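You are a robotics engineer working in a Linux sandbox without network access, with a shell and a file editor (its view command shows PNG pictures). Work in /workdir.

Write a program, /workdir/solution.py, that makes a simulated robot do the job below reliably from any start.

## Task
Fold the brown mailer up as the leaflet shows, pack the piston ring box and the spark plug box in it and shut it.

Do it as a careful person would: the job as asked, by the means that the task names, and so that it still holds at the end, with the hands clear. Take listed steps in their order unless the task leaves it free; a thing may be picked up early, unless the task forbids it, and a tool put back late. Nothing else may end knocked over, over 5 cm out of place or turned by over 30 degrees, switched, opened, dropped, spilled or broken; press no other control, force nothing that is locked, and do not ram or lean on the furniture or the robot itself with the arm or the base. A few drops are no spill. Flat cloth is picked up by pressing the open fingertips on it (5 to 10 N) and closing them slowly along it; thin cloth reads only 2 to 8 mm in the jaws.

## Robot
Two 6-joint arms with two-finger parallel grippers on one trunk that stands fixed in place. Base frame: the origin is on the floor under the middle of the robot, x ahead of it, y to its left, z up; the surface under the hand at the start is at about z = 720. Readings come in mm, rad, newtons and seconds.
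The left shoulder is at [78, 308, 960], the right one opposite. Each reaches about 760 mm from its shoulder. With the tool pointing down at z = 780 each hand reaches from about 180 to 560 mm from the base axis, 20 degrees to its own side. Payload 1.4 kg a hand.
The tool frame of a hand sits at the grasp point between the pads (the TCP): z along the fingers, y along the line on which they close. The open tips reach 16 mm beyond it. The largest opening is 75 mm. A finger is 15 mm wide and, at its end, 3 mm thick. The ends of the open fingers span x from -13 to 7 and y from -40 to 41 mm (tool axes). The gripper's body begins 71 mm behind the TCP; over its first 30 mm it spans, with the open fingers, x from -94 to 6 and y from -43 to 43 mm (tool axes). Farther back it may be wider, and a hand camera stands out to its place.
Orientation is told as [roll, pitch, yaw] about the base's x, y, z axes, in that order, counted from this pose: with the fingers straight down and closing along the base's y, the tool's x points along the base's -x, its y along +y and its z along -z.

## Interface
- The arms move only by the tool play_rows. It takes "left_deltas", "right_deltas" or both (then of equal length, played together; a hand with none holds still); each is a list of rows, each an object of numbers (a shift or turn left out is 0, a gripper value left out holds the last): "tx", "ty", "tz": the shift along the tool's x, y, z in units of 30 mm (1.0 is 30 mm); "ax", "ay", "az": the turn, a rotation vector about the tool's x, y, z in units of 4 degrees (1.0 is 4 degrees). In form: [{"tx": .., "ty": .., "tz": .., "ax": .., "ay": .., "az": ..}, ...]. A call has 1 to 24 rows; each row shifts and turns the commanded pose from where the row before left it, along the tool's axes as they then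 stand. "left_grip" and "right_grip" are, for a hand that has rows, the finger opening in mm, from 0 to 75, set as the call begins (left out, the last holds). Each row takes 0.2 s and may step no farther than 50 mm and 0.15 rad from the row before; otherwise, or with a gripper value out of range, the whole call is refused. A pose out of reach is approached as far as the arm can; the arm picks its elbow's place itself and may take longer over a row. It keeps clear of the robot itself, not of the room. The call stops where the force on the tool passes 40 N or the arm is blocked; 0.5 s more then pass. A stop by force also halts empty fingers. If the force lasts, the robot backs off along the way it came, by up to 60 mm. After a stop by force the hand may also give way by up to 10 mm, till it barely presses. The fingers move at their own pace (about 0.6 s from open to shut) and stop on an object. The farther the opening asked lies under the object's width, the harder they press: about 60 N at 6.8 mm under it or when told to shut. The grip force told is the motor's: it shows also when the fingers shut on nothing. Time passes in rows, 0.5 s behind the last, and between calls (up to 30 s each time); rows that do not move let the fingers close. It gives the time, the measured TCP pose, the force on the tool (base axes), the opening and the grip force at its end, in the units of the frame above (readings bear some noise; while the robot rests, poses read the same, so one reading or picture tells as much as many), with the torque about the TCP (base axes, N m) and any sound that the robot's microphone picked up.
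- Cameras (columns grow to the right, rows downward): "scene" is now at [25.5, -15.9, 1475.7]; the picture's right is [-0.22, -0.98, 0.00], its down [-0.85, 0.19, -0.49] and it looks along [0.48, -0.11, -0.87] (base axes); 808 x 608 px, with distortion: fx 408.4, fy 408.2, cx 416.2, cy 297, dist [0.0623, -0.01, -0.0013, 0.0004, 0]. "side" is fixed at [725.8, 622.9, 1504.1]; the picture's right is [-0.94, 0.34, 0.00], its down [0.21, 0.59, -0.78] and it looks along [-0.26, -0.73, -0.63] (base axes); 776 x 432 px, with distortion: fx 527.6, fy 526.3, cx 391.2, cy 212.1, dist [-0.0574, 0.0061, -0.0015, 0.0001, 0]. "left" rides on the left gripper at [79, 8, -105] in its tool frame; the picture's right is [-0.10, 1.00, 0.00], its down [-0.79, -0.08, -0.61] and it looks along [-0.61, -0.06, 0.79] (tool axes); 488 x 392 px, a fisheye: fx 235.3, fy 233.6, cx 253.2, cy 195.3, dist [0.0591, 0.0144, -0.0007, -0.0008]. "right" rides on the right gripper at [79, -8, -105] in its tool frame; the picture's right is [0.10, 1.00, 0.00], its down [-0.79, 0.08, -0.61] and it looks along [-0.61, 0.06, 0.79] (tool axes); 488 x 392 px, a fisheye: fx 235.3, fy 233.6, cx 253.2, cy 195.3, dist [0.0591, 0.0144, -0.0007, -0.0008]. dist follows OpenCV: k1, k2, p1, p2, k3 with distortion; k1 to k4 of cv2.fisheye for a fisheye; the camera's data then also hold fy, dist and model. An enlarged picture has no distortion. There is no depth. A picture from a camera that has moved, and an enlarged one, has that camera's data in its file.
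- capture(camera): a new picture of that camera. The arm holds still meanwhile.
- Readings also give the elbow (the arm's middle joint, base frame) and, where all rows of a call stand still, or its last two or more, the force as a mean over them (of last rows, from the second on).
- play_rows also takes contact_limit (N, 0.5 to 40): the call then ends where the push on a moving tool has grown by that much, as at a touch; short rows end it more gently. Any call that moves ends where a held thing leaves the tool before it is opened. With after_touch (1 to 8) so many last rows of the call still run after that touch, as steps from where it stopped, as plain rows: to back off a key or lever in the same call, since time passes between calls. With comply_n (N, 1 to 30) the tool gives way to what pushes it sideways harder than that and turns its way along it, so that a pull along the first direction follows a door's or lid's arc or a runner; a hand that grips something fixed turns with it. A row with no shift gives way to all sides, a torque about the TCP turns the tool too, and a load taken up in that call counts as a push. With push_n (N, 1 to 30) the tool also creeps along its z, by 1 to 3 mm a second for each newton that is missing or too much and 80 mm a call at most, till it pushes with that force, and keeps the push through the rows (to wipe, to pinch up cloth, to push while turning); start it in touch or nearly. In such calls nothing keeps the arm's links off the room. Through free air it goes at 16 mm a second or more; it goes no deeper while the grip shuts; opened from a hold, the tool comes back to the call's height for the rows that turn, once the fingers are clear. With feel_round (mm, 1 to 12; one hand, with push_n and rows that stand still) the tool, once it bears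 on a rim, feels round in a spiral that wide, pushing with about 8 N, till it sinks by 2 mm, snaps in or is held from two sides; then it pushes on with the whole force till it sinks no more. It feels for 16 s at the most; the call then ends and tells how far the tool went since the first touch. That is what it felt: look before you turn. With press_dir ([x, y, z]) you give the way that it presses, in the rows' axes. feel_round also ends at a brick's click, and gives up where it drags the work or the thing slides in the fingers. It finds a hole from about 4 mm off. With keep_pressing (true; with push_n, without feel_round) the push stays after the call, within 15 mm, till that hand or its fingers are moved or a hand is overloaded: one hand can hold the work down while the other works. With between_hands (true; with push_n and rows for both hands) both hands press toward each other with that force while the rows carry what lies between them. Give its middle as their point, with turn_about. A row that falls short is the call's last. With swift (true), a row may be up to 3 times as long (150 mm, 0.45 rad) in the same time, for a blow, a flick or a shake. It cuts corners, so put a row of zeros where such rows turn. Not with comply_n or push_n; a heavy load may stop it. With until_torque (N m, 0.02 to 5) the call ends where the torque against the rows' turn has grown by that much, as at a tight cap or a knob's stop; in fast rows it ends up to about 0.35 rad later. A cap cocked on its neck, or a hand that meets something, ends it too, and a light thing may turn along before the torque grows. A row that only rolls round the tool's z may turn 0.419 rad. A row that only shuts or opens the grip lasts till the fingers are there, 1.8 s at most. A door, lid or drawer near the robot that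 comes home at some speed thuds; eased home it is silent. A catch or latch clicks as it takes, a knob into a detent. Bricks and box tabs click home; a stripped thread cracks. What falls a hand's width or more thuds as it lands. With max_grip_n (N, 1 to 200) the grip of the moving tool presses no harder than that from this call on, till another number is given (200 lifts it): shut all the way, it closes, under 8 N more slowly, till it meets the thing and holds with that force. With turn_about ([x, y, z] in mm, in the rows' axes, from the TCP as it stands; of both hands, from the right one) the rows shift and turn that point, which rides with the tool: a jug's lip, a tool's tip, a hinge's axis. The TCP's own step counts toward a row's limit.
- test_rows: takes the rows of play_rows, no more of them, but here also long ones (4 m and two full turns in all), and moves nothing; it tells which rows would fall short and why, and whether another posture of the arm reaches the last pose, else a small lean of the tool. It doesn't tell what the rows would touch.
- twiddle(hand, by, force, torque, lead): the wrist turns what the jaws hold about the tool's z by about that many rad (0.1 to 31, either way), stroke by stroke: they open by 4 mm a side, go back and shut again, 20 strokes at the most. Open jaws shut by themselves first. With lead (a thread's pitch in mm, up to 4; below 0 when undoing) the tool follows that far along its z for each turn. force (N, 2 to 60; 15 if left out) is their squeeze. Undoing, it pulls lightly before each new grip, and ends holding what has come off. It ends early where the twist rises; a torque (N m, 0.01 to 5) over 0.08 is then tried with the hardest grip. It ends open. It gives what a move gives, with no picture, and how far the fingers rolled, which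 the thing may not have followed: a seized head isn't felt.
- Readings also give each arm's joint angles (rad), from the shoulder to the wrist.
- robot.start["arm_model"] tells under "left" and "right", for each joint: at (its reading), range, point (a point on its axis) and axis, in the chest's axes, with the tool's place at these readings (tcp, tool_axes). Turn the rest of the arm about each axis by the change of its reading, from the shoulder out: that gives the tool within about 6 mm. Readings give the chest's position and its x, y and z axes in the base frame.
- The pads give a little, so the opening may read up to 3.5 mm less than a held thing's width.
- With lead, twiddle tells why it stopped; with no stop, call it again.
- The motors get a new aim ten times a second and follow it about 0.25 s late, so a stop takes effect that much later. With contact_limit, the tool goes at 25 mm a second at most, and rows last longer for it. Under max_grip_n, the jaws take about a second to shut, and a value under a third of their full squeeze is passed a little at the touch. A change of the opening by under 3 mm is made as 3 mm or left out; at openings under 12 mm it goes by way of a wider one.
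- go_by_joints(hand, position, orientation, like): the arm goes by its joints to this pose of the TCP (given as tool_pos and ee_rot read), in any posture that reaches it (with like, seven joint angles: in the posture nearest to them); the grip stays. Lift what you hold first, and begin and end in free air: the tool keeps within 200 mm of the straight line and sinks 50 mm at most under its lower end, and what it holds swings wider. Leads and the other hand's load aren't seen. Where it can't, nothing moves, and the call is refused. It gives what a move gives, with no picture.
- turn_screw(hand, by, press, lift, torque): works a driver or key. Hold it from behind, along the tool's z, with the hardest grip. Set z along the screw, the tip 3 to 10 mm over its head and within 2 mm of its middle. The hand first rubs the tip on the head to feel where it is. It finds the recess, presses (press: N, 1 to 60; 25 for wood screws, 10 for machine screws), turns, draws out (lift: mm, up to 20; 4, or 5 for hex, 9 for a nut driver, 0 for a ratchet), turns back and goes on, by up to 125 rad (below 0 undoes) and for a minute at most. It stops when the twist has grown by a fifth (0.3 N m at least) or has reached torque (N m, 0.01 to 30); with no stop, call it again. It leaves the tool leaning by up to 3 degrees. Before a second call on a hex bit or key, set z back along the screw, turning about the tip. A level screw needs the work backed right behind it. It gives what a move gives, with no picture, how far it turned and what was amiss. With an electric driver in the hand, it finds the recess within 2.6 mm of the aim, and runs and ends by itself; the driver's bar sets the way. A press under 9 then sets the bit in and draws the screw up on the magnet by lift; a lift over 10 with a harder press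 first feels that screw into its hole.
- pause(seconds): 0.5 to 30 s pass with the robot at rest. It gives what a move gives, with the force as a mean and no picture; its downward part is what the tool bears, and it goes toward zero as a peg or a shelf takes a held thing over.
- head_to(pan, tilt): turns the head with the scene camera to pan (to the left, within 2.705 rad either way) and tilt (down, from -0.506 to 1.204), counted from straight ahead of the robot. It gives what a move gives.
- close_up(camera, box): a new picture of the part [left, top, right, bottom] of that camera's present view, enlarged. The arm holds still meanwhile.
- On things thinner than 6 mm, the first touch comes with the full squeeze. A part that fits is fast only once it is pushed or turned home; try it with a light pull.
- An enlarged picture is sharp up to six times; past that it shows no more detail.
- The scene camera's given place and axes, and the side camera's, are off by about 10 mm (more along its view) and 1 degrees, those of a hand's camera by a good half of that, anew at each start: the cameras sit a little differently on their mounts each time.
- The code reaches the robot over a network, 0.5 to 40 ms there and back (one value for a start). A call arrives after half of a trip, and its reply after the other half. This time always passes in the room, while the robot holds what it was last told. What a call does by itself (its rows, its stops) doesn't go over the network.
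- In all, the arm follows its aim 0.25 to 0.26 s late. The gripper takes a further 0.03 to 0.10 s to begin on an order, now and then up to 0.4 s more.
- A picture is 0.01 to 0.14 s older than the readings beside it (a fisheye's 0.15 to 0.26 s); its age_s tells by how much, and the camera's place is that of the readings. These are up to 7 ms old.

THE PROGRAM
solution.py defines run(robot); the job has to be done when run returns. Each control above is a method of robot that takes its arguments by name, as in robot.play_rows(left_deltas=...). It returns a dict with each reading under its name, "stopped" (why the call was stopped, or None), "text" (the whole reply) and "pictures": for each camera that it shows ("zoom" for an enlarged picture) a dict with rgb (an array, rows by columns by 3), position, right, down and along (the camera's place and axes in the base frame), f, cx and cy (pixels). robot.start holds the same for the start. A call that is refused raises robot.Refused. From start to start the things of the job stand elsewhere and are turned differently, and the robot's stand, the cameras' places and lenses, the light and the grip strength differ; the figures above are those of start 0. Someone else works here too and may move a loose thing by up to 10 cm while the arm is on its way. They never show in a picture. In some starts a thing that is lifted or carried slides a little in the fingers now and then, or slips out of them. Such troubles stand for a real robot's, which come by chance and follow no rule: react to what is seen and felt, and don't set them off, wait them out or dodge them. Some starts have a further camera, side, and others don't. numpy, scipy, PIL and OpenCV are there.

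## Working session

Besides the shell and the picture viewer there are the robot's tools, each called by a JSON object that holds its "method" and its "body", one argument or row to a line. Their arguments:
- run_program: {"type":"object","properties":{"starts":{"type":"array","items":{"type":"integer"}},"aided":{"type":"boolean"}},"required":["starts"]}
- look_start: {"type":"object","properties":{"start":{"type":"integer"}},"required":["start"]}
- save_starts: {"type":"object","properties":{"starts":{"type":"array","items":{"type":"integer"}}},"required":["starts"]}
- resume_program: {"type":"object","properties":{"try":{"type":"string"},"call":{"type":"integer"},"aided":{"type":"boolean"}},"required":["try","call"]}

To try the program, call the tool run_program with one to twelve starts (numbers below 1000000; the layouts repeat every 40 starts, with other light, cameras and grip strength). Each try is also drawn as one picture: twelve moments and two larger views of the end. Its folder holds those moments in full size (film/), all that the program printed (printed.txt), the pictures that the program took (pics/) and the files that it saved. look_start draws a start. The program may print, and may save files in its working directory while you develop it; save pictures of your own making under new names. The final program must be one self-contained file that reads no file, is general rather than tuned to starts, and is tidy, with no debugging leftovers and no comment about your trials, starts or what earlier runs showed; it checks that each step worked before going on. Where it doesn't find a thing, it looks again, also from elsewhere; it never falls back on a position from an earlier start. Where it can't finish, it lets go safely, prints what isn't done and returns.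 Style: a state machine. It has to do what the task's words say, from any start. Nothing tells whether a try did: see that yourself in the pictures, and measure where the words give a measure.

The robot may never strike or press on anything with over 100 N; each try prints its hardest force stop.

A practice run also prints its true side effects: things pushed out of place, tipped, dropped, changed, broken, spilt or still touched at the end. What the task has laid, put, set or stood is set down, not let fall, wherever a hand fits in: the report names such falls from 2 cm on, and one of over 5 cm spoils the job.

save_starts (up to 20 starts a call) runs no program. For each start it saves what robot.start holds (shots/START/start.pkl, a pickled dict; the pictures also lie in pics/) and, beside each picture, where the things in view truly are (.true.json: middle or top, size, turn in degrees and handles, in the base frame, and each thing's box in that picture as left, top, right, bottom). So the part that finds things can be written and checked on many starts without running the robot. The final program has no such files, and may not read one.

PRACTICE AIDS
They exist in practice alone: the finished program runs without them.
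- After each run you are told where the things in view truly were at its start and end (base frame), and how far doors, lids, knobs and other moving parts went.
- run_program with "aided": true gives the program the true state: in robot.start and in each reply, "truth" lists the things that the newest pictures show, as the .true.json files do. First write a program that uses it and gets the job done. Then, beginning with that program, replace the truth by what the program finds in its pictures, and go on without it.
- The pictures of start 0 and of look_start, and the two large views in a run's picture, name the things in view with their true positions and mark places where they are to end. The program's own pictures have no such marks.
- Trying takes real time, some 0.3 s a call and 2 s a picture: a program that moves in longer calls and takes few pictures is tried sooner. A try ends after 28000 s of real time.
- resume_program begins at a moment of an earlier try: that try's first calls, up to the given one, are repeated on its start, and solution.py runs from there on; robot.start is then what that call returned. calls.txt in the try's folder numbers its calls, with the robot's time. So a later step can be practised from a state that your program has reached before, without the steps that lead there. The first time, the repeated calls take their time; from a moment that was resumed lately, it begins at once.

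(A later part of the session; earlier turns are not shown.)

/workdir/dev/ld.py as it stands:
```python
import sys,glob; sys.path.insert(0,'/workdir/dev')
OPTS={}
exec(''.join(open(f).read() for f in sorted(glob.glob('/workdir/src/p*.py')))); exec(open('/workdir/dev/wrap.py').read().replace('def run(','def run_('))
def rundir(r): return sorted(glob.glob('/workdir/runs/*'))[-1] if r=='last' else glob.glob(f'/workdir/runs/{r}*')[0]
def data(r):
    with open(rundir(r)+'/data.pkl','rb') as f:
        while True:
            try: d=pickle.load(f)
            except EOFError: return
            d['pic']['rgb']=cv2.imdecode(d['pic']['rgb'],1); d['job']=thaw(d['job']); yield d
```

View /workdir/runs/077_start12/film.png

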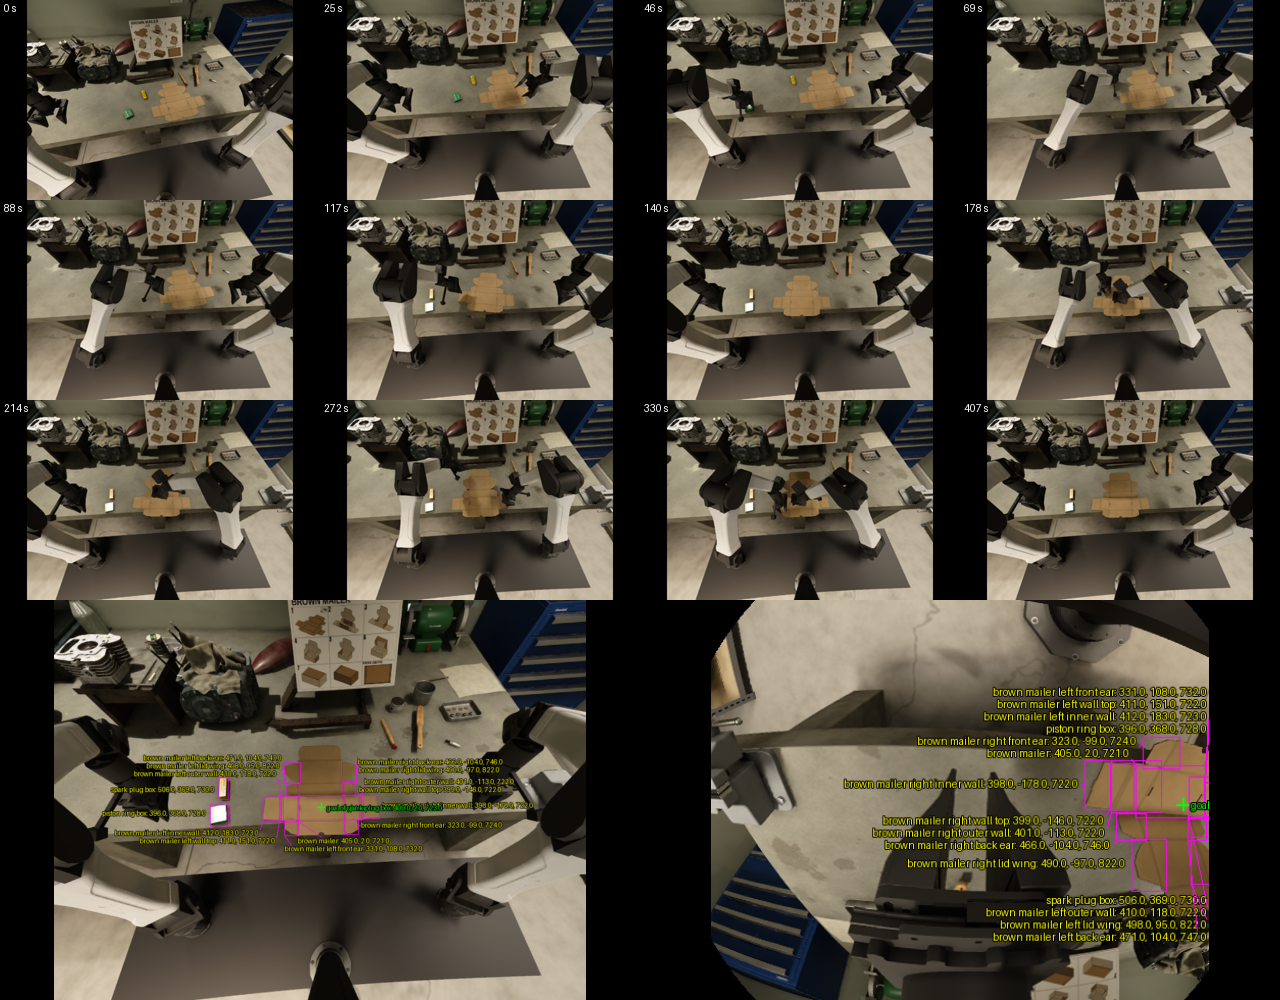

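```bash
cd /workdir; sed -n '/== .* back_wall/,$p' runs/077_start6/trace.txt | cut -c1-170 | grep -v " pin "; echo; sed -n '/== .* back_wall/,$p' runs/077_start14/trace.txt | cut -c1-190 | grep -v " pin "
```

```text
== [82] back_wall 16:34:02 t=148 cpu=24
[100] LOOK 0.96 box 399,14,0 -91 t0 | lbe=8
[108] LOOK 0.95 box 399,14,0 -91 t0 | lbe=21
[122] LOOK 0.95 box 399,14,0 -91 t0 | B=43 lbe=22
   [133] pushed l goal [-45.   17.9  36.5] miss [-4.9  1.5 -7.2] F [-1.8  2.3  7.6] gap 0.0 41.3
[134] peek pushed box 399,14,0 -91 t0 | B=140 lbe=-5 rbe=-6
[137] LOOK 0.90 box 399,14,1 -91 t0 | B=86 lbe=-3 rbe=-8
   [141] pushed l goal [-45.   17.9  36.5] miss [ 1.2  9.5 -8.1] F [-1.4  5.4 10.2] gap 0.0 40.7
[142] peek pushed box 399,14,0 -91 t0 | B=144 lid=9 lbe=-13 rbe=-14
[145] LOOK 0.80 box 399,14,1 -91 t0 | B=91 lbe=-17[-4] rbe=-20[-8]
   [152] pushed l goal [-20.  127.3 165.7] miss [ 0.   3.  -0.7] F [-0.4 -1.6  0.2] gap 0.0 41.0
[153] peek pushed box 399,14,2 -91 t0 | B=65 lbe=-17 rbe=-20
[155] LOOK 0.90 box 399,14,1 -91 t0 | B=69[68] lbe=-16[-4] rbe=-20
== [155] front_wall 16:38:07 t=300 cpu=36
[171] LOOK 0.90 box 399,14,0 -90 t0 | B=72[70] lfe=16 lbe=-16[-4] rbe=-19
[182] LOOK 0.86 box 399,14,0 -90 t0 | F=43[40] B=73[71] lfe=18 lbe=-16 rbe=-19
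   [193] pushed l goal [ 20.  -13.5  24.4] miss [ 2.7 28.8 10.3] F [-1.5 -7.7  5.6] gap 0.0 40.5
[194] peek pushed box 411,16,2 -93 t1 | F=110 B=75 lfe=17 lbe=-16 lo=-4 rbe=-19
[197] LOOK 0.66 box 413,16,1 -93 t0 | F=63[65] B=75[70] lfe=15 rbe=-19
   [202] pushed l goal [ 20.  -13.5  24.4] miss [-0.7  0.2 -7.4] F [-3.1 -5.2  8.8] gap 0.0 40.8
[203] peek pushed box 413,16,0 -93 t0 | F=139 B=75 lfe=-3 lbe=-16 rfe=-4 rbe=-19
[206] LOOK 0.89 box 413,16,1 -93 t0 | F=85 B=75[73] lfe=-2[18] rbe=-19
== [206] left_ears 16:40:38 t=415 cpu=43
   [212] pushed l goal [-54.6 -30.   31.2] miss [0.8 2.8 2.3] F [-0.9 -0.1  0.1] gap 0.0 41.2
[213] peek pushed box 413,16,1 -93 t0 | F=77 B=75 lfe=150 lbe=-16 rbe=-19
[216] LOOK 0.88 box 413,16,1 -93 t0 | F=76[75] lfe=90 lbe=-16 rbe=-19
   [221] pushed l goal [-53.7  36.7  33.7] miss [8.3 2.  2.3] F [-3.3 -3.9  1.2] gap 0.0 41.3
[222] peek pushed box 413,16,1 -93 t0 | F=76 B=72 lfe=90 lbe=139
[225] LOOK 0.89 box 413,16,1 -93 t0 | F=76[75] lfe=90 lbe=85 rbe=-19
== [225] right_ears 16:42:13 t=476 cpu=46
   [236] pushed r goal [ 54.5 -35.   34. ] miss [-1.9  3.6  1.1] F [ 2.1 -1.8  0.4] gap 0.0 40.2
[237] peek pushed box 413,16,1 -93 t0 | F=73 B=71 lfe=90 lbe=85 rfe=150 rbe=-19
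[240] LOOK 0.87 box 413,16,1 -93 t0 | F=73[71] lfe=90 lbe=85 rfe=90 rbe=-19
   [249] pushed r goal [53.6 38.6 34.4] miss [-12.3 -11.5  -5. ] F [ 2.9 -0.9  2.3] gap 0.0 40.8
[250] peek pushed box 428,17,16 -89 t10 | F=73 B=64 lfe=90 lo=10 rfe=90 rbe=110 rw=104
[253] LOOK 0.35 box 428,15,1 -89 t0 | F=69[71] lfe=90 lbe=85 rfe=82[89] rbe=66[52] rw=62[1]
[253] LOOK 0.82 box 428,15,1 -89 t0 | F=69[63] lfe=90 lbe=85 rfe=82 rbe=66 rw=62[2]
   [257] pushed r goal [53.5 40.4 34.8] miss [-0.8 -4.8 -2.4] F [ 2.  -0.4  0.9] gap 0.0 40.7
[258] peek pushed box 428,15,1 -89 t0 | F=69 B=60 lfe=90 rfe=82 rbe=148 rw=64
[261] LOOK 0.81 box 428,15,1 -89 t0 | B=69 lfe=90 lbe=85 rfe=82 rbe=89 rw=63[3]
== [261] right_side 16:44:41 t=580 cpu=54
   [271] hold l goal [-45.  -48.5  33.1] miss [20.2 18.9 23.3] F [ 0.2 -0.3  2.3] gap 0.0 0.1
[272] LOOK 0.03 box 421,3,31 -112 t36 | F=36[88] B=69 lfe=90 lbe=85 lo=3 rfe=82 rbe=89 rw=63[3]
[272] LOOK 0.17 box 421,3,31 -112 t36 | F=36[88] B=69 lfe=90 lbe=85 lo=3 rfe=82 rbe=89 rw=63[3]
[273] LOOK 0.17 box 421,3,31 -112 t36 | F=36[88] B=69 lfe=90 lbe=85 lo=3 rfe=82 rbe=89 rw=63[3]
[273] LOOK 0.04 box 421,3,31 -112 t36 | F=36[88] B=69 lfe=90 lbe=85 lo=3 rfe=82 rbe=89 rw=63[3]
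[273] LOOK 0.06 box 421,3,31 -112 t36 | F=36[88] B=69 lfe=90 lbe=85 lo=3 rfe=82 rbe=89 rw=63[3]
Setback in right_side: the mailer is not to be seen
== [273] recover 16:45:17 t=598 cpu=67
[282] LOOK 0.07 box 415,11,0 -109 t0 | lfe=90 rw=63[3]
[282] LOOK 0.07 box 415,11,0 -109 t0 | lfe=90 rw=63[3]
[283] LOOK 0.80 box 415,11,0 -109 t0 | lfe=90 rw=63[3]
== [285] park 16:46:04 t=626 cpu=79
== [285] drag 16:46:04 t=626 cpu=79
[301] LOOK 0.80 box 406,23,0 -92 t0 | lfe=90
[302] LOOK 0.81 box 406,23,0 -92 t0 | lfe=90
== [302] right_side 16:46:50 t=670 cpu=85
   [310] hold l goal [-52.5 -54.5  28.9] miss [11.4 11.8 14.1] F [2.  0.9 3.2] gap 0.0 0.1
[311] LOOK 0.20 box 395,28,16 -93 t18 | F=42[88] B=76 lfe=82[90] lbe=85 lo=5 rfe=82 rw=63[11]
[311] LOOK 0.36 box 395,28,16 -93 t18 | F=42[88] B=76 lfe=82[90] lbe=85 lo=5 rfe=82 rw=63[11]
[312] LOOK 0.11 box 395,28,16 -93 t18 | F=41[88] B=76 lfe=82[90] lbe=85 lo=5 rfe=82 rw=63[11]
[312] LOOK 0.13 box 395,28,16 -93 t18 | F=41[88] B=76 lfe=82[90] lbe=85 lo=5 rfe=82 rw=63[11]
[312] LOOK 0.11 box 395,28,16 -93 t18 | F=41[88] B=76 lfe=82[90] lbe=85 lo=5 rfe=82 rw=63[11]
Setback in right_side: the mailer is not to be seen
Not done: right side, left side, pack, tuck flap, first wing, second wing, shut

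== [81] back_wall 16:33:26 t=141 cpu=24
[94] LOOK 0.95 box 402,9,0 -91 t0 | lbe=10
[105] LOOK 0.95 box 403,9,0 -91 t0 | lbe=26
[119] LOOK 0.95 box 402,9,0 -91 t0 | B=44 lbe=26
   [131] pushed l goal [-45.   17.9  36.5] miss [-2.9  0.6 -6.8] F [-0.3  3.2  6.9] gap 0.0 40.1
[132] peek pushed box 402,9,0 -91 t0 | B=139 lbe=-4 rbe=-5
[135] LOOK 0.91 box 402,9,1 -91 t0 | B=85 lbe=-3 rbe=-6
   [141] pushed l goal [-45.   17.9  36.5] miss [ 1.2 12.2 -8.1] F [-3.3  3.3 10.3] gap 0.0 40.1
[142] peek pushed box 402,9,0 -91 t0 | B=144 lid=10 lbe=-14 rbe=-14
[145] LOOK 0.88 box 402,9,1 -91 t0 | B=90 lbe=-10 rbe=-18[-7]
   [149] pushed l goal [-20.  128.8 165. ] miss [0.1 1.3 0.8] F [-0.9 -2.8  0.3] gap 0.0 40.0
[150] peek pushed box 402,9,1 -91 t0 | B=64 lbe=-10 rbe=-18
[152] LOOK 0.93 box 402,9,1 -91 t0 | B=68 lbe=-10 rbe=-18
== [152] front_wall 16:37:34 t=289 cpu=34
[167] LOOK 0.90 box 402,9,0 -91 t0 | B=70 lfe=5 lbe=-10 rbe=-17
[178] LOOK 0.90 box 402,9,0 -91 t0 | B=70 lfe=23 lbe=-10 rbe=-17
[191] LOOK 0.86 box 402,9,0 -91 t0 | F=46[43] B=70[69] lfe=24 lbe=-10 rbe=-17
   [202] pushed l goal [ 20.  -13.5  24.4] miss [4.4 5.2 3.7] F [-2.3 -4.3  4. ] gap 0.0 40.1
[203] peek pushed box 441,1,2 -102 t1 | F=102 B=72 lfe=23 lbe=-10 lo=-3 rbe=-17
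[206] LOOK 0.07 box 441,0,1 -102 t0 | F=59[73] B=72[69] lfe=22 rbe=-17
[206] LOOK 0.86 box 441,0,1 -102 t0 | F=59[57] B=72 lfe=22 rbe=-17
   [210] pushed l goal [ 20.  -13.5  24.4] miss [ -2.4 -13.8 -11.2] F [-1.8 -3.   4.8] gap 0.0 40.7
[211] peek pushed box 459,-7,1 -108 t0 | F=137 B=74 lbe=-10 rbe=-17
[214] LOOK 0.22 box 459,-7,1 -108 t0 | F=82[78] B=74[70] lfe=6[21] rbe=-17
[214] LOOK 0.87 box 459,-7,1 -108 t0 | F=82 B=74 lfe=6[21] rbe=-17
== [214] left_ears 16:40:31 t=417 cpu=46
Setback in left_ears: the mailer has wandered off
== [214] recover 16:40:31 t=417 cpu=46
[223] LOOK 0.91 box 454,-13,1 -109 t0 | 
== [225] park 16:40:51 t=435 cpu=48
== [225] drag 16:40:51 t=435 cpu=48
   [235] hold l goal [-49.1 -47.3  33.9] miss [-0.7 -2.1 -1.5] F [ 0.6  0.7 11.1] gap 2.6 52.1
[236] LOOK 0.90 box 461,-11,1 -107 t0 | F=87 B=74 lfe=6 lbe=-10
[243] LOOK 0.72 box 418,20,0 -88 t0 | lfe=6
[244] LOOK 0.90 box 418,20,0 -88 t0 | lfe=6
== [244] left_ears 16:41:44 t=470 cpu=53
   [256] pushed l goal [-54.6 -32.7  32.9] miss [2.8 3.3 1.7] F [-1.  -0.9  0.6] gap 0.0 40.5
[257] peek pushed box 418,20,1 -88 t0 | F=72 B=75 lfe=146 lbe=-10 rbe=-17
[260] LOOK 0.81 box 418,20,0 -88 t0 | F=72[74] lfe=88 lbe=-10 rbe=-17
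   [265] pushed l goal [-53.7  36.6  33.7] miss [ 1.3 -0.   0.4] F [-1.8 -2.5  1.3] gap 0.0 40.3
[266] peek pushed box 419,20,1 -88 t0 | F=72 B=70 lfe=88 lbe=143
[269] LOOK 0.88 box 419,20,0 -88 t0 | F=72[71] lfe=88 lbe=86 rbe=-17
== [269] right_ears 16:43:23 t=542 cpu=56
   [280] pushed r goal [ 54.5 -37.5  35. ] miss [-2.4  2.8  1.2] F [ 1.4  0.2 -0.2] gap 0.0 39.8
[281] peek pushed box 419,20,1 -88 t0 | F=69 B=70 lfe=88 lbe=86 rfe=148 rbe=-17
[284] LOOK 0.81 box 419,20,1 -88 t0 | F=68 lfe=88 lbe=86 rfe=89 rbe=-17
   [289] pushed r goal [53.6 39.8 34.7] miss [-42.1 -31.7 -20. ] F [16.4 -0.1  7.5] gap 0.0 40.0
[290] peek pushed box 419,21,11 -88 t7 | B=89 lfe=87 lbe=86 lo=7 rfe=89 rbe=35 rw=-94
[293] LOOK 0.52 box 411,21,1 -91 t0 | lfe=87 lbe=86 rfe=89 rbe=39[53] rw=-55[1]
[293] LOOK 0.79 box 411,21,1 -91 t0 | lfe=87 lbe=86 rfe=89 rbe=39 rw=-55[1]
   [297] pushed r goal [55.  26.3 29.1] miss [ 1.  -2.6 -2.4] F [ 2.  -1.3  0.7] gap 0.0 40.1
[298] peek pushed box 411,21,1 -91 t0 | F=68 B=73 lfe=87 rfe=89 rbe=141 rw=-55
[301] LOOK 0.54 box 411,21,1 -91 t0 | F=68[70] lfe=87 lbe=86 rfe=89 rbe=84[72] rw=-55[-7]
[301] LOOK 0.82 box 411,21,1 -91 t0 | F=68[64] lfe=87 lbe=86 rfe=89 rbe=84 rw=-55[-7]
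== [301] right_side 16:45:56 t=640 cpu=67
   [311] hold l goal [-41.7 -41.3  40.1] miss [-0.3 -1.3 -1.9] F [ 1.9 -0.  11.4] gap 2.6 52.1
[312] LOOK 0.16 box 428,10,1 -90 t0 | F=85[88] B=76[73] lfe=87 lbe=86 rfe=89 rbe=84
[312] LOOK 0.87 box 428,10,1 -90 t0 | F=85[83] B=76 lfe=87 lbe=86 rfe=89 rbe=84
   [316] pushed r goal [ 52.   65.1 173.2] miss [-2.8 -0.9  1.4] F [ 0.2  2.4 -1.1] gap 0.0 40.1
[317] peek pushed box 428,10,1 -90 t0 | F=85 B=90 lfe=87 lbe=86 rfe=89 rw=-54
[319] LOOK 0.90 box 428,10,1 -90 t0 | F=85[83] B=90 lfe=87 lbe=86 rfe=89 rw=-54
[327] LOOK 0.89 box 430,10,1 -90 t0 | F=85[83] B=89 lfe=87 lbe=86 rfe=89 rbe=84 ro=14 rt=8 ri=7
   [329] raised r goal [ 81.4 -24.  123.4] miss [2.7 0.4 0.6] F [ 1.  -0.5 -0.9] gap 0.0 39.7
   [332] astride r goal [ 63. -18.  34.] miss [-0.7 -0.1  0.4] F [ 0.4 -0.4  3.5] gap 52.2 0.1
[340] peek low box 430,10,1 -90 t0 | F=85 B=88 lfe=87 lbe=86 rfe=89 rbe=89 ro=89 rt=96 ri=65 rw=-54
   [344] TEXT heard: click
   [344] pressed r goal [ 81.  -13.2  11. ] miss [2.5 0.3 3.3] F [-0.7  0.7  7.4] gap 9.2 5.2
[354] LOOK 0.87 box 429,9,0 -90 t0 | lfe=87 lbe=86 rfe=89 rbe=89 ro=90 rt=82 ri=98 rw=-54
== [354] left_side 16:49:19 t=742 cpu=76
   [363] hold r goal [ 50.4 -54.1  31.6] miss [ 2.5 -2.1 -1.9] F [-2.2  1.1 10. ] gap 2.6 52.3
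[364] LOOK 0.90 box 428,9,1 -90 t0 | F=88[86] B=89 lfe=87 lbe=86 rfe=89 rbe=89[83] ro=90 rt=82 ri=98 rw=-54
[372] LOOK 0.89 box 427,8,1 -91 t0 | F=89[87] B=89 lfe=87 lbe=86 lo=14 lt=8 li=7 rfe=89 rbe=89[83] ro=90 rt=82 ri=98
   [374] raised l goal [-81.4 -24.  123.4] miss [-2.2 -0.4 -0.5] F [-1.2 -1.7  0.5] gap 0.0 40.3
   [379] astride l goal [-63. -18.  34.] miss [ 0.  -0.2  2.2] F [ 1.1 -0.5  1.4] gap 52.2 0.1
[387] peek low box 427,8,0 -91 t0 | F=89 B=89 lfe=90 lbe=90 lo=90 lt=99 li=60 rfe=89 rbe=89 ro=90 rt=82 ri=98
   [391] TEXT heard: click
   [391] pressed l goal [-81.  -13.2  11. ] miss [-4.  -2.6  1.2] F [0.1 1.9 7.2] gap 9.2 5.5
[401] LOOK 0.82 box 427,8,0 -91 t0 | rw=-54
== [401] pack 16:52:19 t=827 cpu=81
[404] LOOK 0.83 box 427,8,0 -91 t0 | lfe=89 lt=81 rfe=89 rt=82
[408] sight l 0.00 corr [0. 0. 0.]
   [408] parcel from hand 0.76 [-11.2  -1.3   0. ] -1.0
   [414] gripped l goal [-379.1  152.3    7.7] miss [1.9 0.8 0.5] F [ 0.1 -0.9  1.6] gap 54.0 11.3
   [419] in hand 0.78 [-1.7  8.4  0. ] 3.333333333333334
   [421] inside l goal [-19.   -0.1  16.5] miss [ 2.1 -0.2  0.7] F [-0.6 -1.4  0.5] gap 54.0 11.0
   [426] down l goal [-19.    1.9  10.5] miss [-0.4  1.  -4.3] F [-2.1 -2.   6.8] gap 54.0 11.5
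   [429] packed 0.63 [-23.3   4.4  10.8] -1.9271518036771482
[430] peek packed box 424,11,0 -93 t0 | pisto [-22.3   4.8  11. ] 0 | F=89 B=89
[433] LOOK 0.79 box 424,11,0 -93 t0 | pisto [-22.3   4.8  11. ] 0 | lfe=89 lo=90 lt=81 rt=82
[436] sight l 0.00 corr [0. 0. 0.]
   [436] parcel from hand 0.83 [-11.5   3.7   0. ] 0.0
   [440] gripped l goal [-279.2  195.6    7.7] miss [-0.3  0.6  1.1] F [ 0.2 -2.1  1.9] gap 23.3 12.2
   [444] in hand 0.83 [1.  7.1 0. ] -2.0
   [449] inside l goal [34.   1.3 16.5] miss [-0.7  2.   0.4] F [0.4 0.3 1.3] gap 23.3 13.0
   [451] down l goal [34.   3.3 10.5] miss [-1.   0.9 -3.7] F [-0.8 -0.2  4.1] gap 23.3 12.7
   [454] packed 0.48 [31.4  6.2 12.8] -2.029442244427244
[455] peek packed box 426,10,0 -92 t0 | pisto [-23.2   5.2  11. ] -1 | spark [31.8  6.1 13. ] -2 | F=89 B=89 rw=-54
[458] LOOK 0.77 box 426,10,0 -92 t0 | pisto [-23.2   5.2  11. ] -1 | spark [31.8  6.1 13. ] -2 | rw=-54
== [458] tuck_flap 16:54:09 t=910 cpu=88
   [466] hold r goal [64.  54.3 90.9] miss [-29.   26.9  53.9] F [-0.4 -0.7  0.3] gap 0.0 16.1
[468] sight l 0.10 corr [-0.2 -0.5 -1.4]
[469] LOOK 0.16 box 436,17,0 -83 t0 | pisto [-22.5   5.8  11. ] -1 | spark [31.6  3.2 13. ] -2 | F=89 B=89 lt=81 rfe=89 rbe=89[83] ro=90 rt=82 ri=98 rw=-55
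[469] LOOK 0.80 box 436,17,0 -83 t0 | pisto [-22.5   5.8  11. ] -1 | spark [31.6  3.2 13. ] -2 | F=89 B=89 lt=81 rfe=89 rbe=89[83] ro=90 rt=82 ri=98 rw=-55
Setback in tuck_flap: the mailer has moved
== [469] recover 16:54:36 t=929 cpu=93
[476] LOOK 0.78 box 436,17,0 -83 t0 | pisto [-22.5   5.8  11. ] -1 | spark [31.6  3.2 13. ] -2 | lfe=89 lo=90 lt=81 li=98
== [476] park 16:54:51 t=945 cpu=95
== [476] drag 16:54:51 t=945 cpu=95
   [482] hold l goal [-48.6 -52.4  31.1] miss [-1.7 -0.3 -0.2] F [ 1.8  1.4 12.3] gap 2.2 51.6
[483] LOOK 0.80 box 436,17,2 -83 t2 | pisto [-22.6   4.8  13. ] -1 | spark [32.5  2.1 15. ] -3 | F=89[86] B=89
[490] LOOK 0.77 box 405,20,0 -89 t0 | pisto [-21.9   4.4  11. ] 0 | spark [33.1  3.4 13. ] -2 | lfe=89 lo=90 lt=81[87] li=98
[491] LOOK 0.82 box 405,20,0 -89 t0 | pisto [-21.9   4.4  11. ] 0 | spark [33.1  3.4 13. ] -2 | lfe=89 lo=90 lt=81 li=98
== [491] tuck_flap 16:55:48 t=976 cpu=102
   [500] hold r goal [66.2 53.9 88.2] miss [-29.9  27.7  56.4] F [-0.2  0.5  0.6] gap 0.0 9.8
[502] sight l 0.13 corr [ 0.1 -0.6 -0.8]
[503] LOOK 0.18 box 413,27,0 -81 t0 | pisto [-22.4   5.6  11. ] 0 | spark [32.5  0.9 13. ] -3 | F=89[88] B=89 lt=81 rfe=89 rbe=89[82] ro=90 rt=82[88] ri=98[92] rw=-55
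[503] LOOK 0.82 box 413,27,0 -81 t0 | pisto [-22.4   5.6  11. ] 0 | spark [32.5  0.9 13. ] -3 | F=89 B=89 lt=81[87] rfe=89[96] rbe=89[82] ro=90 rt=82[88] ri=98[91] rw=-55
Setback in tuck_flap: the mailer has moved
Not done: tuck flap, first wing, second wing, shut
```

```bash
cd /workdir; cat runs/077_start3/trace.txt | cut -c1-170; sed -n 1,22p runs/077_start0/trace.txt | cut -c1-170; sed -n '/== .* back_wall/,$p' runs/077_start2/trace.txt | cut -c1-150 | grep -vE " pin |LOOK|astride|raised|TEXT"; cat dev/opt.py dev/chk.py dev/dryall.py
```

```text
== [0] find 16:29:46 t=0 cpu=1
[5] LOOK 0.93 box 435,-150,0 -140 t0 | 
[6] LOOK 0.96 box 435,-150,0 -140 t0 | 
[8] sight l 0.86 corr [ 0.7 10.6 12.2]
[13] sight r 0.89 corr [-6.5  8.1 11.7]
edge -45.0 251 target [410. -90. 720.] [(array([716., -62., 728.]), 37), (array([554.,  55., 730.]), -41)]
== [20] park 16:30:35 t=29 cpu=9
   [22] parcel from hand 1.46 [-2.2  1.3  0. ] 0.0
   [29] gripped l goal [-231.1  -79.5    7. ] miss [-0.5 -0.4  0.4] F [ 0.6 -2.6  0.2] gap 23.4 13.5
   [40] parcel from hand 0.93 [-1.3 -4.   0. ] 0.0
   [52] parcel from hand 0.95 [-0.3 -3.7  0. ] 0.0
   [63] parcel from hand 0.91 [-1.3 -2.2  0. ] -2.0
   [77] parcel from hand 0.94 [-2.2  0.5  0. ] 0.0
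   [86] gripped r goal [-263.   116.5    8.7] miss [  6.   -4.9 -12.7] F [-1.1  0.2 -0.6] gap 0.0 0.0
Setback in park: the piston ring box is not in the fingers
== [86] recover 16:33:01 t=144 cpu=22
[93] LOOK 0.96 box 435,-150,0 -140 t0 | 
== [95] park 16:33:18 t=154 cpu=24
   [97] parcel from hand 1.11 [0.5 0.  0. ] 0.0
   [104] gripped r goal [-264.6  117.6    8.7] miss [-0.7  1.   5.5] F [ 2.6 -1.5  0.5] gap 54.4 14.0
   [109] TEXT right hand out of reach, approached as far as the arm can: row 1 (row 1: the arm can't take that pose from this posture; short by 0.0 mm and 0.052 rad)
Setback in park: a row fell short
Not done: back wall, front wall, left ears, right ears, right side, left side, pack, tuck flap, first wing, second wing, shut
== [0] find 16:30:13 t=0 cpu=1
[5] LOOK 0.90 box 309,-171,0 -146 t0 | 
[6] LOOK 0.94 box 309,-171,0 -146 t0 | 
[8] sight l 0.79 corr [13.4 18.  15.7]
[13] sight r 0.84 corr [-10.6   8.2   6.8]
edge -46.0 198 target [405. -30. 720.] [(array([573., -96., 728.]), -14), (array([646.,  49., 730.]), -91)]
== [20] park 16:31:01 t=30 cpu=9
[22] sight l 0.00 corr [0. 0. 0.]
   [22] parcel from hand 1.2 [-5.3 -1.3  0. ] -1.0
[33] sight l 0.00 corr [0. 0. 0.]
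   [33] parcel from hand 1.07 [-7.2  0.5  0. ] -1.0
[45] sight l 0.00 corr [0. 0. 0.]
   [45] parcel from hand 0.86 [-6.2  7.   0. ] -1.0
[56] sight l 0.00 corr [0. 0. 0.]
   [56] parcel from hand 0.82 [-8.   1.7  0. ] 0.0
[67] sight l 0.00 corr [0. 0. 0.]
   [67] parcel from hand 0.79 [-8.  7.  0.] -1.0
[80] sight l 0.00 corr [0. 0. 0.]
   [80] parcel from hand 0.86 [-6.2  7.2  0. ] 0.0
[92] sight l 0.00 corr [0. 0. 0.]
   [92] parcel from hand 0.82 [-6.2  7.5  0. ] 0.0
[103] sight l 0.00 corr [0. 0. 0.]
== [88] back_wall 16:33:37 t=155 cpu=26
   [139] pushed l goal [-45.   17.9  36.5] miss [-3.1  0.8 -6.7] F [0.5 4.6 7.4] gap 0.0 45.2
[140] peek pushed box 397,4,1 -90 t0 | B=140 lbe=-5 rbe=-6
   [148] pushed l goal [-45.   17.9  36.5] miss [ 2.  12.8 -7.9] F [-2.7  3.9 10.3] gap 0.0 44.7
[149] peek pushed box 397,4,1 -90 t0 | B=144 lid=11 lbe=-13 rbe=-14
   [157] pushed l goal [-20.  127.5 165.7] miss [1.1 3.5 2.4] F [-0.4 -1.   1. ] gap 0.0 44.7
[158] peek pushed box 396,4,1 -90 t0 | B=65 lbe=-14 rbe=-19
== [160] front_wall 16:37:45 t=304 cpu=38
   [202] pushed l goal [ 20.  -13.5  24.4] miss [-1.   5.1 -4.8] F [-2.9 -5.1  7.4] gap 0.0 44.2
[203] peek pushed box 402,5,0 -90 t0 | F=137 B=74 lbe=-14 rbe=-18
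== [206] left_ears 16:39:40 t=394 cpu=43
   [210] pushed l goal [-54.6 -31.5  32.2] miss [ 3.1  4.  -0.1] F [-1.1  1.4  1.1] gap 0.0 44.5
[211] peek pushed box 402,5,1 -90 t0 | F=74 B=74 lfe=146 lbe=-14 rbe=-18
   [219] pushed l goal [-53.7  36.8  33.8] miss [10.3  1.6  0.9] F [-3.5 -3.6  0.4] gap 0.0 44.5
[220] peek pushed box 401,5,1 -90 t0 | F=74 B=73 lfe=88 lbe=133
   [228] pushed l goal [-53.6  38.1  34.2] miss [-1.  -1.7 -2.9] F [-1.5 -1.8  1.1] gap 0.0 44.6
[229] peek pushed box 401,5,1 -90 t0 | F=74 B=71 lfe=88 lbe=153
== [232] right_ears 16:41:38 t=476 cpu=47
   [245] pushed r goal [ 54.5 -36.2  34.5] miss [-2.   2.2  1.1] F [ 2.6 -0.7  1.4] gap 0.0 40.1
[246] peek pushed box 401,5,1 -90 t0 | F=71 B=71 lfe=88 lbe=92 rfe=149 rbe=-18
   [254] pushed r goal [53.6 39.  34.5] miss [-5.3  2.6  1.9] F [ 3.7 -2.3  0.6] gap 0.0 40.6
[255] peek pushed box 401,5,1 -90 t0 | F=71 B=71 lfe=88 rfe=89 rbe=138
== [258] right_side 16:43:22 t=550 cpu=50
   [268] hold l goal [-45.  -48.3  33.6] miss [ 0.2 -1.5 -1.5] F [ 1.8 -1.   8.1] gap 2.7 35.4
   [273] pushed r goal [ 52.   64.  173.3] miss [-0.1  0.2  1.5] F [ 0.2  2.  -0.5] gap 0.0 40.1
[274] peek pushed box 409,4,1 -90 t0 | F=86 B=91 lfe=88 lbe=92 rfe=89
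[297] peek low box 408,7,0 -90 t0 | F=86 B=87 lfe=88 lbe=92 rfe=89 rbe=89 ro=89 rt=98 ri=62
   [301] pressed r goal [ 81.  -13.2  11. ] miss [ 3.3 -2.3 -1.2] F [-1.2  1.5  8. ] gap 9.4 5.4
== [311] left_side 16:46:46 t=645 cpu=55
   [320] hold r goal [ 44.5 -49.2  33.4] miss [ 1.7 -1.5 -1.6] F [-0.9  1.  11.7] gap 2.7 35.0
[342] peek low box 415,4,1 -91 t0 | F=88 B=89 lfe=89 lbe=90 lo=89 lt=98 li=62 rfe=89 rbe=89 ro=90 rt=80 ri=99
   [346] pressed l goal [-81.  -13.2  11. ] miss [-1.6 -2.2 -1.4] F [0.7 0.3 8.3] gap 9.4 5.1
== [356] pack 16:49:45 t=728 cpu=60
[363] sight l 0.00 corr [0. 0. 0.]
   [363] parcel from hand 0.7 [6.2 3.2 0. ] -1.0
Setback in pack: the piston ring box is not where it was
== [363] recover 16:50:00 t=740 cpu=62
== [372] park 16:50:11 t=750 cpu=63
== [372] drag 16:50:11 t=750 cpu=63
== [372] pack 16:50:11 t=750 cpu=63
[379] sight l 0.00 corr [0. 0. 0.]
   [379] parcel from hand 0.69 [8.  4.5 0. ] 0.0
Setback in pack: the piston ring box is not where it was
Not done: pack, tuck flap, first wing, second wing, shut
from chk import *
EDGES=[170,320,130,200]
def backgap(b,e):
    d=(b[:,0]-b[:,1]-e)/2**.5; h=b[:,2]-720
    return min((np.hypot(np.maximum(k-d,0),np.maximum(h-t,0))-b[:,3]).min() for k,t in BACK_OF_BENCH)
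TIPS=[0,1,2,3,9,10,11,12]
def score(items,poses=(0,1,2,3),detail=False):
    "items: (angles, [(side,spot,gap,touch-names)...]); gives weighted least clearance"
    T=[]
    for k,(A,hands) in enumerate(items):
        for i in poses:
            B=[balls_in(s,sp,g,POSES[i]) for s,sp,g,_ in hands]
            for (s,sp,g,touch),(b,c,mg,j) in zip(hands,B):
                w=f'#{k} {"L" if s<0 else "R"} p{i}'
                T+=[(mg*120,f'{w} reach{j} {mg:.2f}'),(gap_to_trunk(c),w+' trunk'),(1.5*backgap(b,EDGES[i]),w+' back')]
                if i==poses[0]:
                    T.append((2.5*((b[18:,2]-b[18:,3]).min()-720-3),w+' bench'))
                    M=replace(POSES[i],angles=A); g1=M.gaps_to(b); g2=M.gaps_to(np.delete(b,TIPS,0)); fr=panel_frames(A)
                    for n in g1:
                        if n in touch:
                            if touch[n]: T.append((3*(g2[n]+touch[n]),f'{w} {OLD.SHORT.get(n,n)}* {g2[n]:.0f}'))
                        elif fr[n][0][2,2]<.99: T.append((3*g1[n],f'{w} {OLD.SHORT[n]} {g1[n]:.0f}'))
            if len(B)==2: T.append((min(gap_between(B[0][0],B[1][0]),gap_between(B[0][1],B[1][1])),f'#{k} p{i} arms'))
    if detail:
        seen={}
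        for v,t in sorted(T):
            key=tuple(t.split()[1::2]) if 'arms' not in t else 'arms'
            seen.setdefault(key,f'{v:.0f}:{t}')
        return list(seen.values())[:6]
    v=np.array([t[0] for t in T]); v=np.minimum(v,45); return v.min()-3*np.log(np.exp(-(v-v.min())/3).sum())/2
def search(f,x0,step,lo=None,hi=None,n=250,poses=(0,1,2,3),pull=0.):
    rng=np.random.default_rng(1); x=x0=vec(*x0); step=vec(*step)
    g=lambda x:score(f(x),poses)-pull*abs((x-x0)/np.maximum(step,1e-6)).sum()
    best=g(x)
    for i in range(n):
        y=x+rng.normal(size=len(x))*step*rng.choice([.3,1,2])*(rng.random(len(x))<.5)
        if lo is not None: y=np.clip(y,lo,hi)
        r=g(y)
        if r>best: x,best=y,r
    print(x.round().astype(int).tolist(),score(f(x.round()),poses,True)); return x
def att(keys,x,a,side=LEFT):
    t,k,c=[np.interp(a,keys,x[i::3][:len(keys)]) for i in range(3)]
    return lean(t,k,c) if side==LEFT else lean(180-t,k,180-c)
def pinspot(x,force=16): return replace(standing(vec(x[0],x[1],CARD),lean(*x[2:5])),force=-force*Z)
POSES[1]=Mailer(vec(410,-110,720),-90); EDGES[:]=[152,330,120,200]
BOX=dict(B=89,F=89,lfe=89,lbe=89,rfe=89,rbe=89,lo=90,lt=81,li=98,ro=90,rt=81,ri=98)
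from ld import *
POSES=[Mailer(vec(385,29,720),-110),Mailer(vec(388,-60,720),-110),Mailer(vec(400,0,720),-90),Mailer(vec(450,0,720),-90),Mailer(vec(400,-50,720),-125)]
def ang(**k): return {**dict.fromkeys(NAMES[1:],0.),**{LONG[a]:v for a,v in k.items()}}
POSES=[Mailer(vec(400,20,720),-90),Mailer(vec(400,-80,720),-90),Mailer(vec(400,45,720),-90),Mailer(vec(440,0,720),-90)]
def balls_in(side,spot,gap,m):
    "true and commanded balls, margin"
    name='left' if side<0 else 'right'; s=m.placed(spot); q,mg=solve(name,s.tcp,s.axes); P,A=links(name,q)[2:]
    load=np.cross(A,(s.point-P)/1000)@s.force; qc=q+load*(FLEX+1/GAINS); mg=min(mg,(qc-LOW).min(),(HIGH-qc).min())
    lim=np.r_[qc-LOW,HIGH-qc]; return arm_balls(name,q,gap),arm_balls(name,qc,gap),mg,(lim.argmin()%6+1 if lim.min()<=mg+1e-9 else 'r')
def chk(tag,side,spot,gap,angles=None,other=None,poses=None):
    out=[]; poses=poses or POSES
    for m in poses:
        b,c,mg,j=balls_in(side,spot,gap,m); t=f"{mg:5.2f}({j}) t{gap_to_trunk(c):4.0f}"
        if other: ob,oc,*_=balls_in(-side,*other,m); t+=f" o{gap_between(b,ob):4.0f}{gap_between(c,oc):4.0f}"
        out.append(t)
    m=replace(poses[0],angles=angles or ang()); b=balls_in(side,spot,gap,m)[0]
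    g=m.gaps_to(np.delete(b,[0,9],0)); near=' '.join(f"{OLD.SHORT.get(k,k)}:{v:.0f}" for k,v in sorted(g.items(),key=lambda kv:kv[1])[:3])
    print(f"{tag:14s}",' | '.join(out),'||',near,'z',f"{(b[18:,2]-b[18:,3]).min()-720:.0f}")
def best_pin(side,work,states,gap=75,xs=range(-60,61,15),ys=range(-30,31,15),bonus=lambda x,y:0,top=4,tilts=(20,35,48),cap=30,cams=range(150,391,15)):
    WB=[[np.vstack(x) for x in zip(*[balls_in(-side,s,g,m)[:2] for s,g in work])] for m in POSES]; res=[]
    for cam,tilt,d in product(cams,tilts,(0,-45,45,-90,90)):
        if d and gap>10: continue
        ax=lean(cam+180+d,tilt,cam)
        for x,y in product(xs,ys):
            sp=Spot(vec(x,y,3),ax,-20*Z)
            b=balls_in(side,sp,gap,POSES[0])[0]; pg=min([99]+[v for a in states for k,v in replace(POSES[0],angles=a).gaps_to(b).items() if panel_frames(a)[k][0][2,2]<.99])
            if pg<3: continue
            og=99; mg=9
            for m,w in zip(POSES,WB):
                b,c,g,_=balls_in(side,sp,gap,m); og=min(og,gap_between(b,w[0]),gap_between(c,w[1]),gap_to_trunk(c)); mg=min(mg,g)
            res.append((min(pg*2.5,og,mg*100,cap)+bonus(x,y)-tilt/100,(x,y),'cam',cam,'tilt',tilt,'d',d,'panel',round(pg),'arm',round(og),'reach',round(mg,2)))
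    for r in sorted(res,reverse=True)[:top]: print('   ',round(r[0],1),*r[1:])
def part(i): return 'tip' if i<18 and i%9<4 else 'fing' if i<18 else 'body' if i<27 else 'motor' if i<31 else 'stalk' if i<35 else 'cam' if i==35 else ('j5','j5','wrist','knuckle')[i-36] if i<40 else 'fore'
def why(tag,side,spot,gap,work,angles,m=None):
    m=m or POSES[0]; b,c,mg,j=balls_in(side,spot,gap,m); out=[]
    for s,g in work:
        for mine,o,t in zip((b,c),balls_in(-side,s,g,m),'tc'):
            G=np.linalg.norm(mine[:,None,:3]-o[None,:,:3],axis=2)-mine[:,None,3]-o[None,:,3]; i,k=np.unravel_index(G.argmin(),G.shape); out.append((round(G.min()),t,part(i),part(k),len(out)//2))
    M=replace(m,angles=angles); P=sorted((round(v),OLD.SHORT[k],part(i)) for i in range(len(b)) for k,v in M.gaps_to(b[i:i+1]).items() if panel_frames(angles)[k][0][2,2]<.99)
    print(tag,f'{mg:.2f}',min(out),P[:3],'z',round((b[18:,2]-b[18:,3]).min()-720))
def search_pin(side,work,states,gap,x0,lo,hi,bonus=lambda x:0,force=16,n=500):
    WB=[[np.vstack(x) for x in zip(*[balls_in(-side,s,g,m)[:2] for s,g in work])] for m in POSES]; rng=np.random.default_rng(0)
    up=[[k for k,f in panel_frames(a).items() if f[0][2,2]<.99] for a in states]
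    def f(x):
        sp=Spot(vec(x[0],x[1],3),lean(x[2],x[3],x[4]),-force*Z); b=balls_in(side,sp,gap,POSES[0])[0]; pg=99; og=99; mg=9
        for a,u in zip(states,up):
            g=replace(POSES[0],angles=a).gaps_to(b); pg=min([pg]+[g[k]+5*(k in('lid','tuck flap') or 'wing' in k) for k in u])
        for m,w in zip(POSES,WB):
            b,c,g,_=balls_in(side,sp,gap,m); og=min(og,gap_between(b,w[0]),gap_between(c,w[1]),gap_to_trunk(c)); mg=min(mg,g)
        return min(pg*3,og,mg*100,40)+bonus(x),round(pg),round(og),round(mg,2)
    x=vec(*x0); best=f(x)
    for i in range(n):
        y=np.clip(x+rng.normal(size=5)*[6,4,15,5,15]*rng.choice([.3,1,2]),lo,hi); r=f(y)
        if r[0]>best[0]: x,best=y,r
    print('  x,y,toward,tilt,cam',x.round(),best)
"""dryall.py STARTS [--from STATE] [--stop STATE] [--target x,y] [-v]: whole job against a perfect robot with true places"""
import sys; from lay import *
A=sys.argv[1:]; V='-v' in A; A=[a for a in A if a!='-v']; O={}
while len(A)>1 and A[-2].startswith('--'): O[A[-2][2:]]=A[-1]; A=A[:-2]
EDG=json.load(open('/workdir/dev/edges.json'))
class Fake:
    Refused=ZeroDivisionError
    def __init__(s,start): s.start=start; s.n=0; s.rows=0; s.worst={}
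    def bind(s,job): s.job=job; s.gaps={a.name:a.gap for a in job.arms.values()}; s.pose={a.name:a.sent for a in job.arms.values()}
    def reply(s):
        r={'stopped':None,'text':'click'}
        for a in s.job.arms.values():
            q=a.wanted-a.bending(a.wanted,a.load); p,R=links(a.name,q)[:2]
            r.update({a.name+'_tool_pos':p,a.name+'_ee_rot':Rotation.from_matrix(R@POINTING_DOWN).as_euler('xyz'),a.name+'_finger_gap':s.gaps[a.name]})
        return r
    def go_by_joints(s,hand,position,orientation,like): s.pose[hand]=vec(*position),Rotation.from_euler('xyz',orientation).as_matrix()@POINTING_DOWN; return s.reply()
    def play_rows(s,**kw):
        s.n+=1; job=s.job
        for a in job.arms.values():
            if a.name+'_grip' in kw:
                s.gaps[a.name]=g=kw[a.name+'_grip']
                for p in job.parcels:
                    if g==0 and kw['max_grip_n']==14 and np.linalg.norm(p.centre-a.goal.point)<30: s.gaps[a.name]=abs(a.goal.axes[:,1]@about(Z,p.yaw))@p.size; s.cam=(p,p.yaw-bearing(a.goal.axes[:,1]))
                if g==75 and getattr(s,'cam',None): s.cam[0].yaw=s.cam[1]+bearing(a.goal.axes[:,1]); s.cam=None
            if a.name+'_deltas' not in kw: continue
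            p,R=s.pose[a.name]; mg=tr=og=bk=999; o=job.other(a); ob=arm_balls(o.name,solve(o.name,*s.pose[o.name])[0],s.gaps[o.name]); both=o.name+'_deltas' in kw
            for d in kw[a.name+'_deltas']:
                s.rows+=1; g=lambda k:d.get(k,0); p=p+R@vec(g('tx'),g('ty'),g('tz'))*30; R=R@turn(np.radians(vec(g('ax'),g('ay'),g('az'))*4))
                q,m=solve(a.name,p,R); b=arm_balls(a.name,q,s.gaps[a.name]); mg=min(mg,m); tr=min(tr,gap_to_trunk(b)); og=min(og,999 if both else gap_between(b,ob)); bk=min(bk,job.gap_to_back(b))
            s.pose[a.name]=p,R; b=arm_balls(a.name,a.wanted,s.gaps[a.name]); z=(b[18:,2]-b[18:,3]).min()-720; mg=min(mg,a.margin(a.goal))
            fr=sys._getframe(); names=[]
            while fr: names.append(fr.f_code.co_name); fr=fr.f_back
            who=next(n for n in names if n not in('play_rows','call','play_together','play','move','work','settle','set_grip','drive'))
            for k,v,lim in(('reach',mg*100,int(O.get('lim',6))),('trunk',tr,8),('arms',og,10),('back',bk,0),('z',z,4)):
                if v<lim:
                    key=(job.state,k,a.name[0],who); s.worst[key]=min(s.worst.get(key,999),round(v))
            if V: print(f"  [{s.n}] {job.state} {who} {a.name[0]} n{len(kw[a.name+'_deltas'])} reach {mg:.2f} trunk {tr:.0f} other {og:.0f} z {z:.0f}",job.mailer.from_base(a.goal.point))
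        return s.reply()
    def __getattr__(s,k):
        if k=='cam': raise AttributeError
        return lambda **kw: s.reply()
class FV:
    balls=None
    def camera(s,*a): return None
import ld; G=ld.Job.run.__globals__; G['fit_parcel']=lambda v,c,p,r:(p,1.)
class Dry(Job):
    def __init__(s,robot,n):
        Body.__init__(s,robot); s.belief=Belief(); s.n=n; T=layout(n); s.log=[]
        s.parcels=[Parcel(k,vec(*z),g,b,vec(*T[k]['centre']),T[k]['yaw']) for k,z,g,b in(('piston ring box',(66,55,16),True,-19),('spark plug box',(85,24,20),False,34))]
        s.state,s.stage='find',STAGES[0]; s.target=s.pinning=None; m=T['brown mailer']; s.belief.state[PLACE]=*m['centre'][:2],m['yaw']; s.adopt()
    def survey(s):
        for a in s.arms.values(): s.go_by_joints(a,rest_spot(a.name))
        for a in s.arms.values(): s.calibrate(a)
        a,o=EDG[str(s.n)]; s.edge=heading(a),o
    def find(s):
        r=Job.find(s)
        if 'target' in O: x,y,*a=eval(O['target']); s.target=Mailer(vec(x,y,720),a[0] if a else -90)
        return r
    def sight(s,*a,**k): return FV()
    def push(s,side,hinge,stroke,aim,goal,e): Job.push(s,side,hinge,stroke,aim,goal,e); s.expect({hinge:80 if 'tuck' in hinge else goal})
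    def carry(s,p,g,pl): s.log.append(f"{p.name[0]}{g[0].name[0]}{g[2]}>{pl.point[0]:.0f},{pl.point[1]:.0f}"); Job.carry(s,p,g,pl)
    def pull_nearer(s,p): s.log.append(p.name[0]+'PULL'); Job.pull_nearer(s,p)
    def put_in(s,p,a): s.log.append('in '+a.name[0]); Job.put_in(s,p,a)
    def tuck_in(s,side): s.log.append(f'shut {side}'); Job.tuck_in(s,side)
    def look(s):
        if s.state=='shut': s.expect({'lid':90})
for k in('peek','look_at_parcels','look_at_parcel','tell','note','search_mailer','sight_parcel'): setattr(Dry,k,lambda *a,**k:None)
for n in map(int,A):
    r=Fake(pickle.load(open(f'/workdir/shots/{n}/start.pkl','rb'))); job=Dry(r,n); r.bind(job); t=time.time(); err=''
    try:
        while job.state not in('done',O.get('stop')): job.state=job.step()
    except Setback as e: err=f'SETBACK {job.state}: {e}'
    print(n,f"e{EDG[str(n)][1]:.0f}",job.target and job.target.centre[:2].round(),' '.join(job.log),f'| {r.n}c {r.rows}r {time.time()-t:.0f}s',err)
    if r.worst: print('     ','; '.join(f"{k[0]}/{k[3]} {k[2]} {k[1]} {v}" for k,v in r.worst.items()))
```

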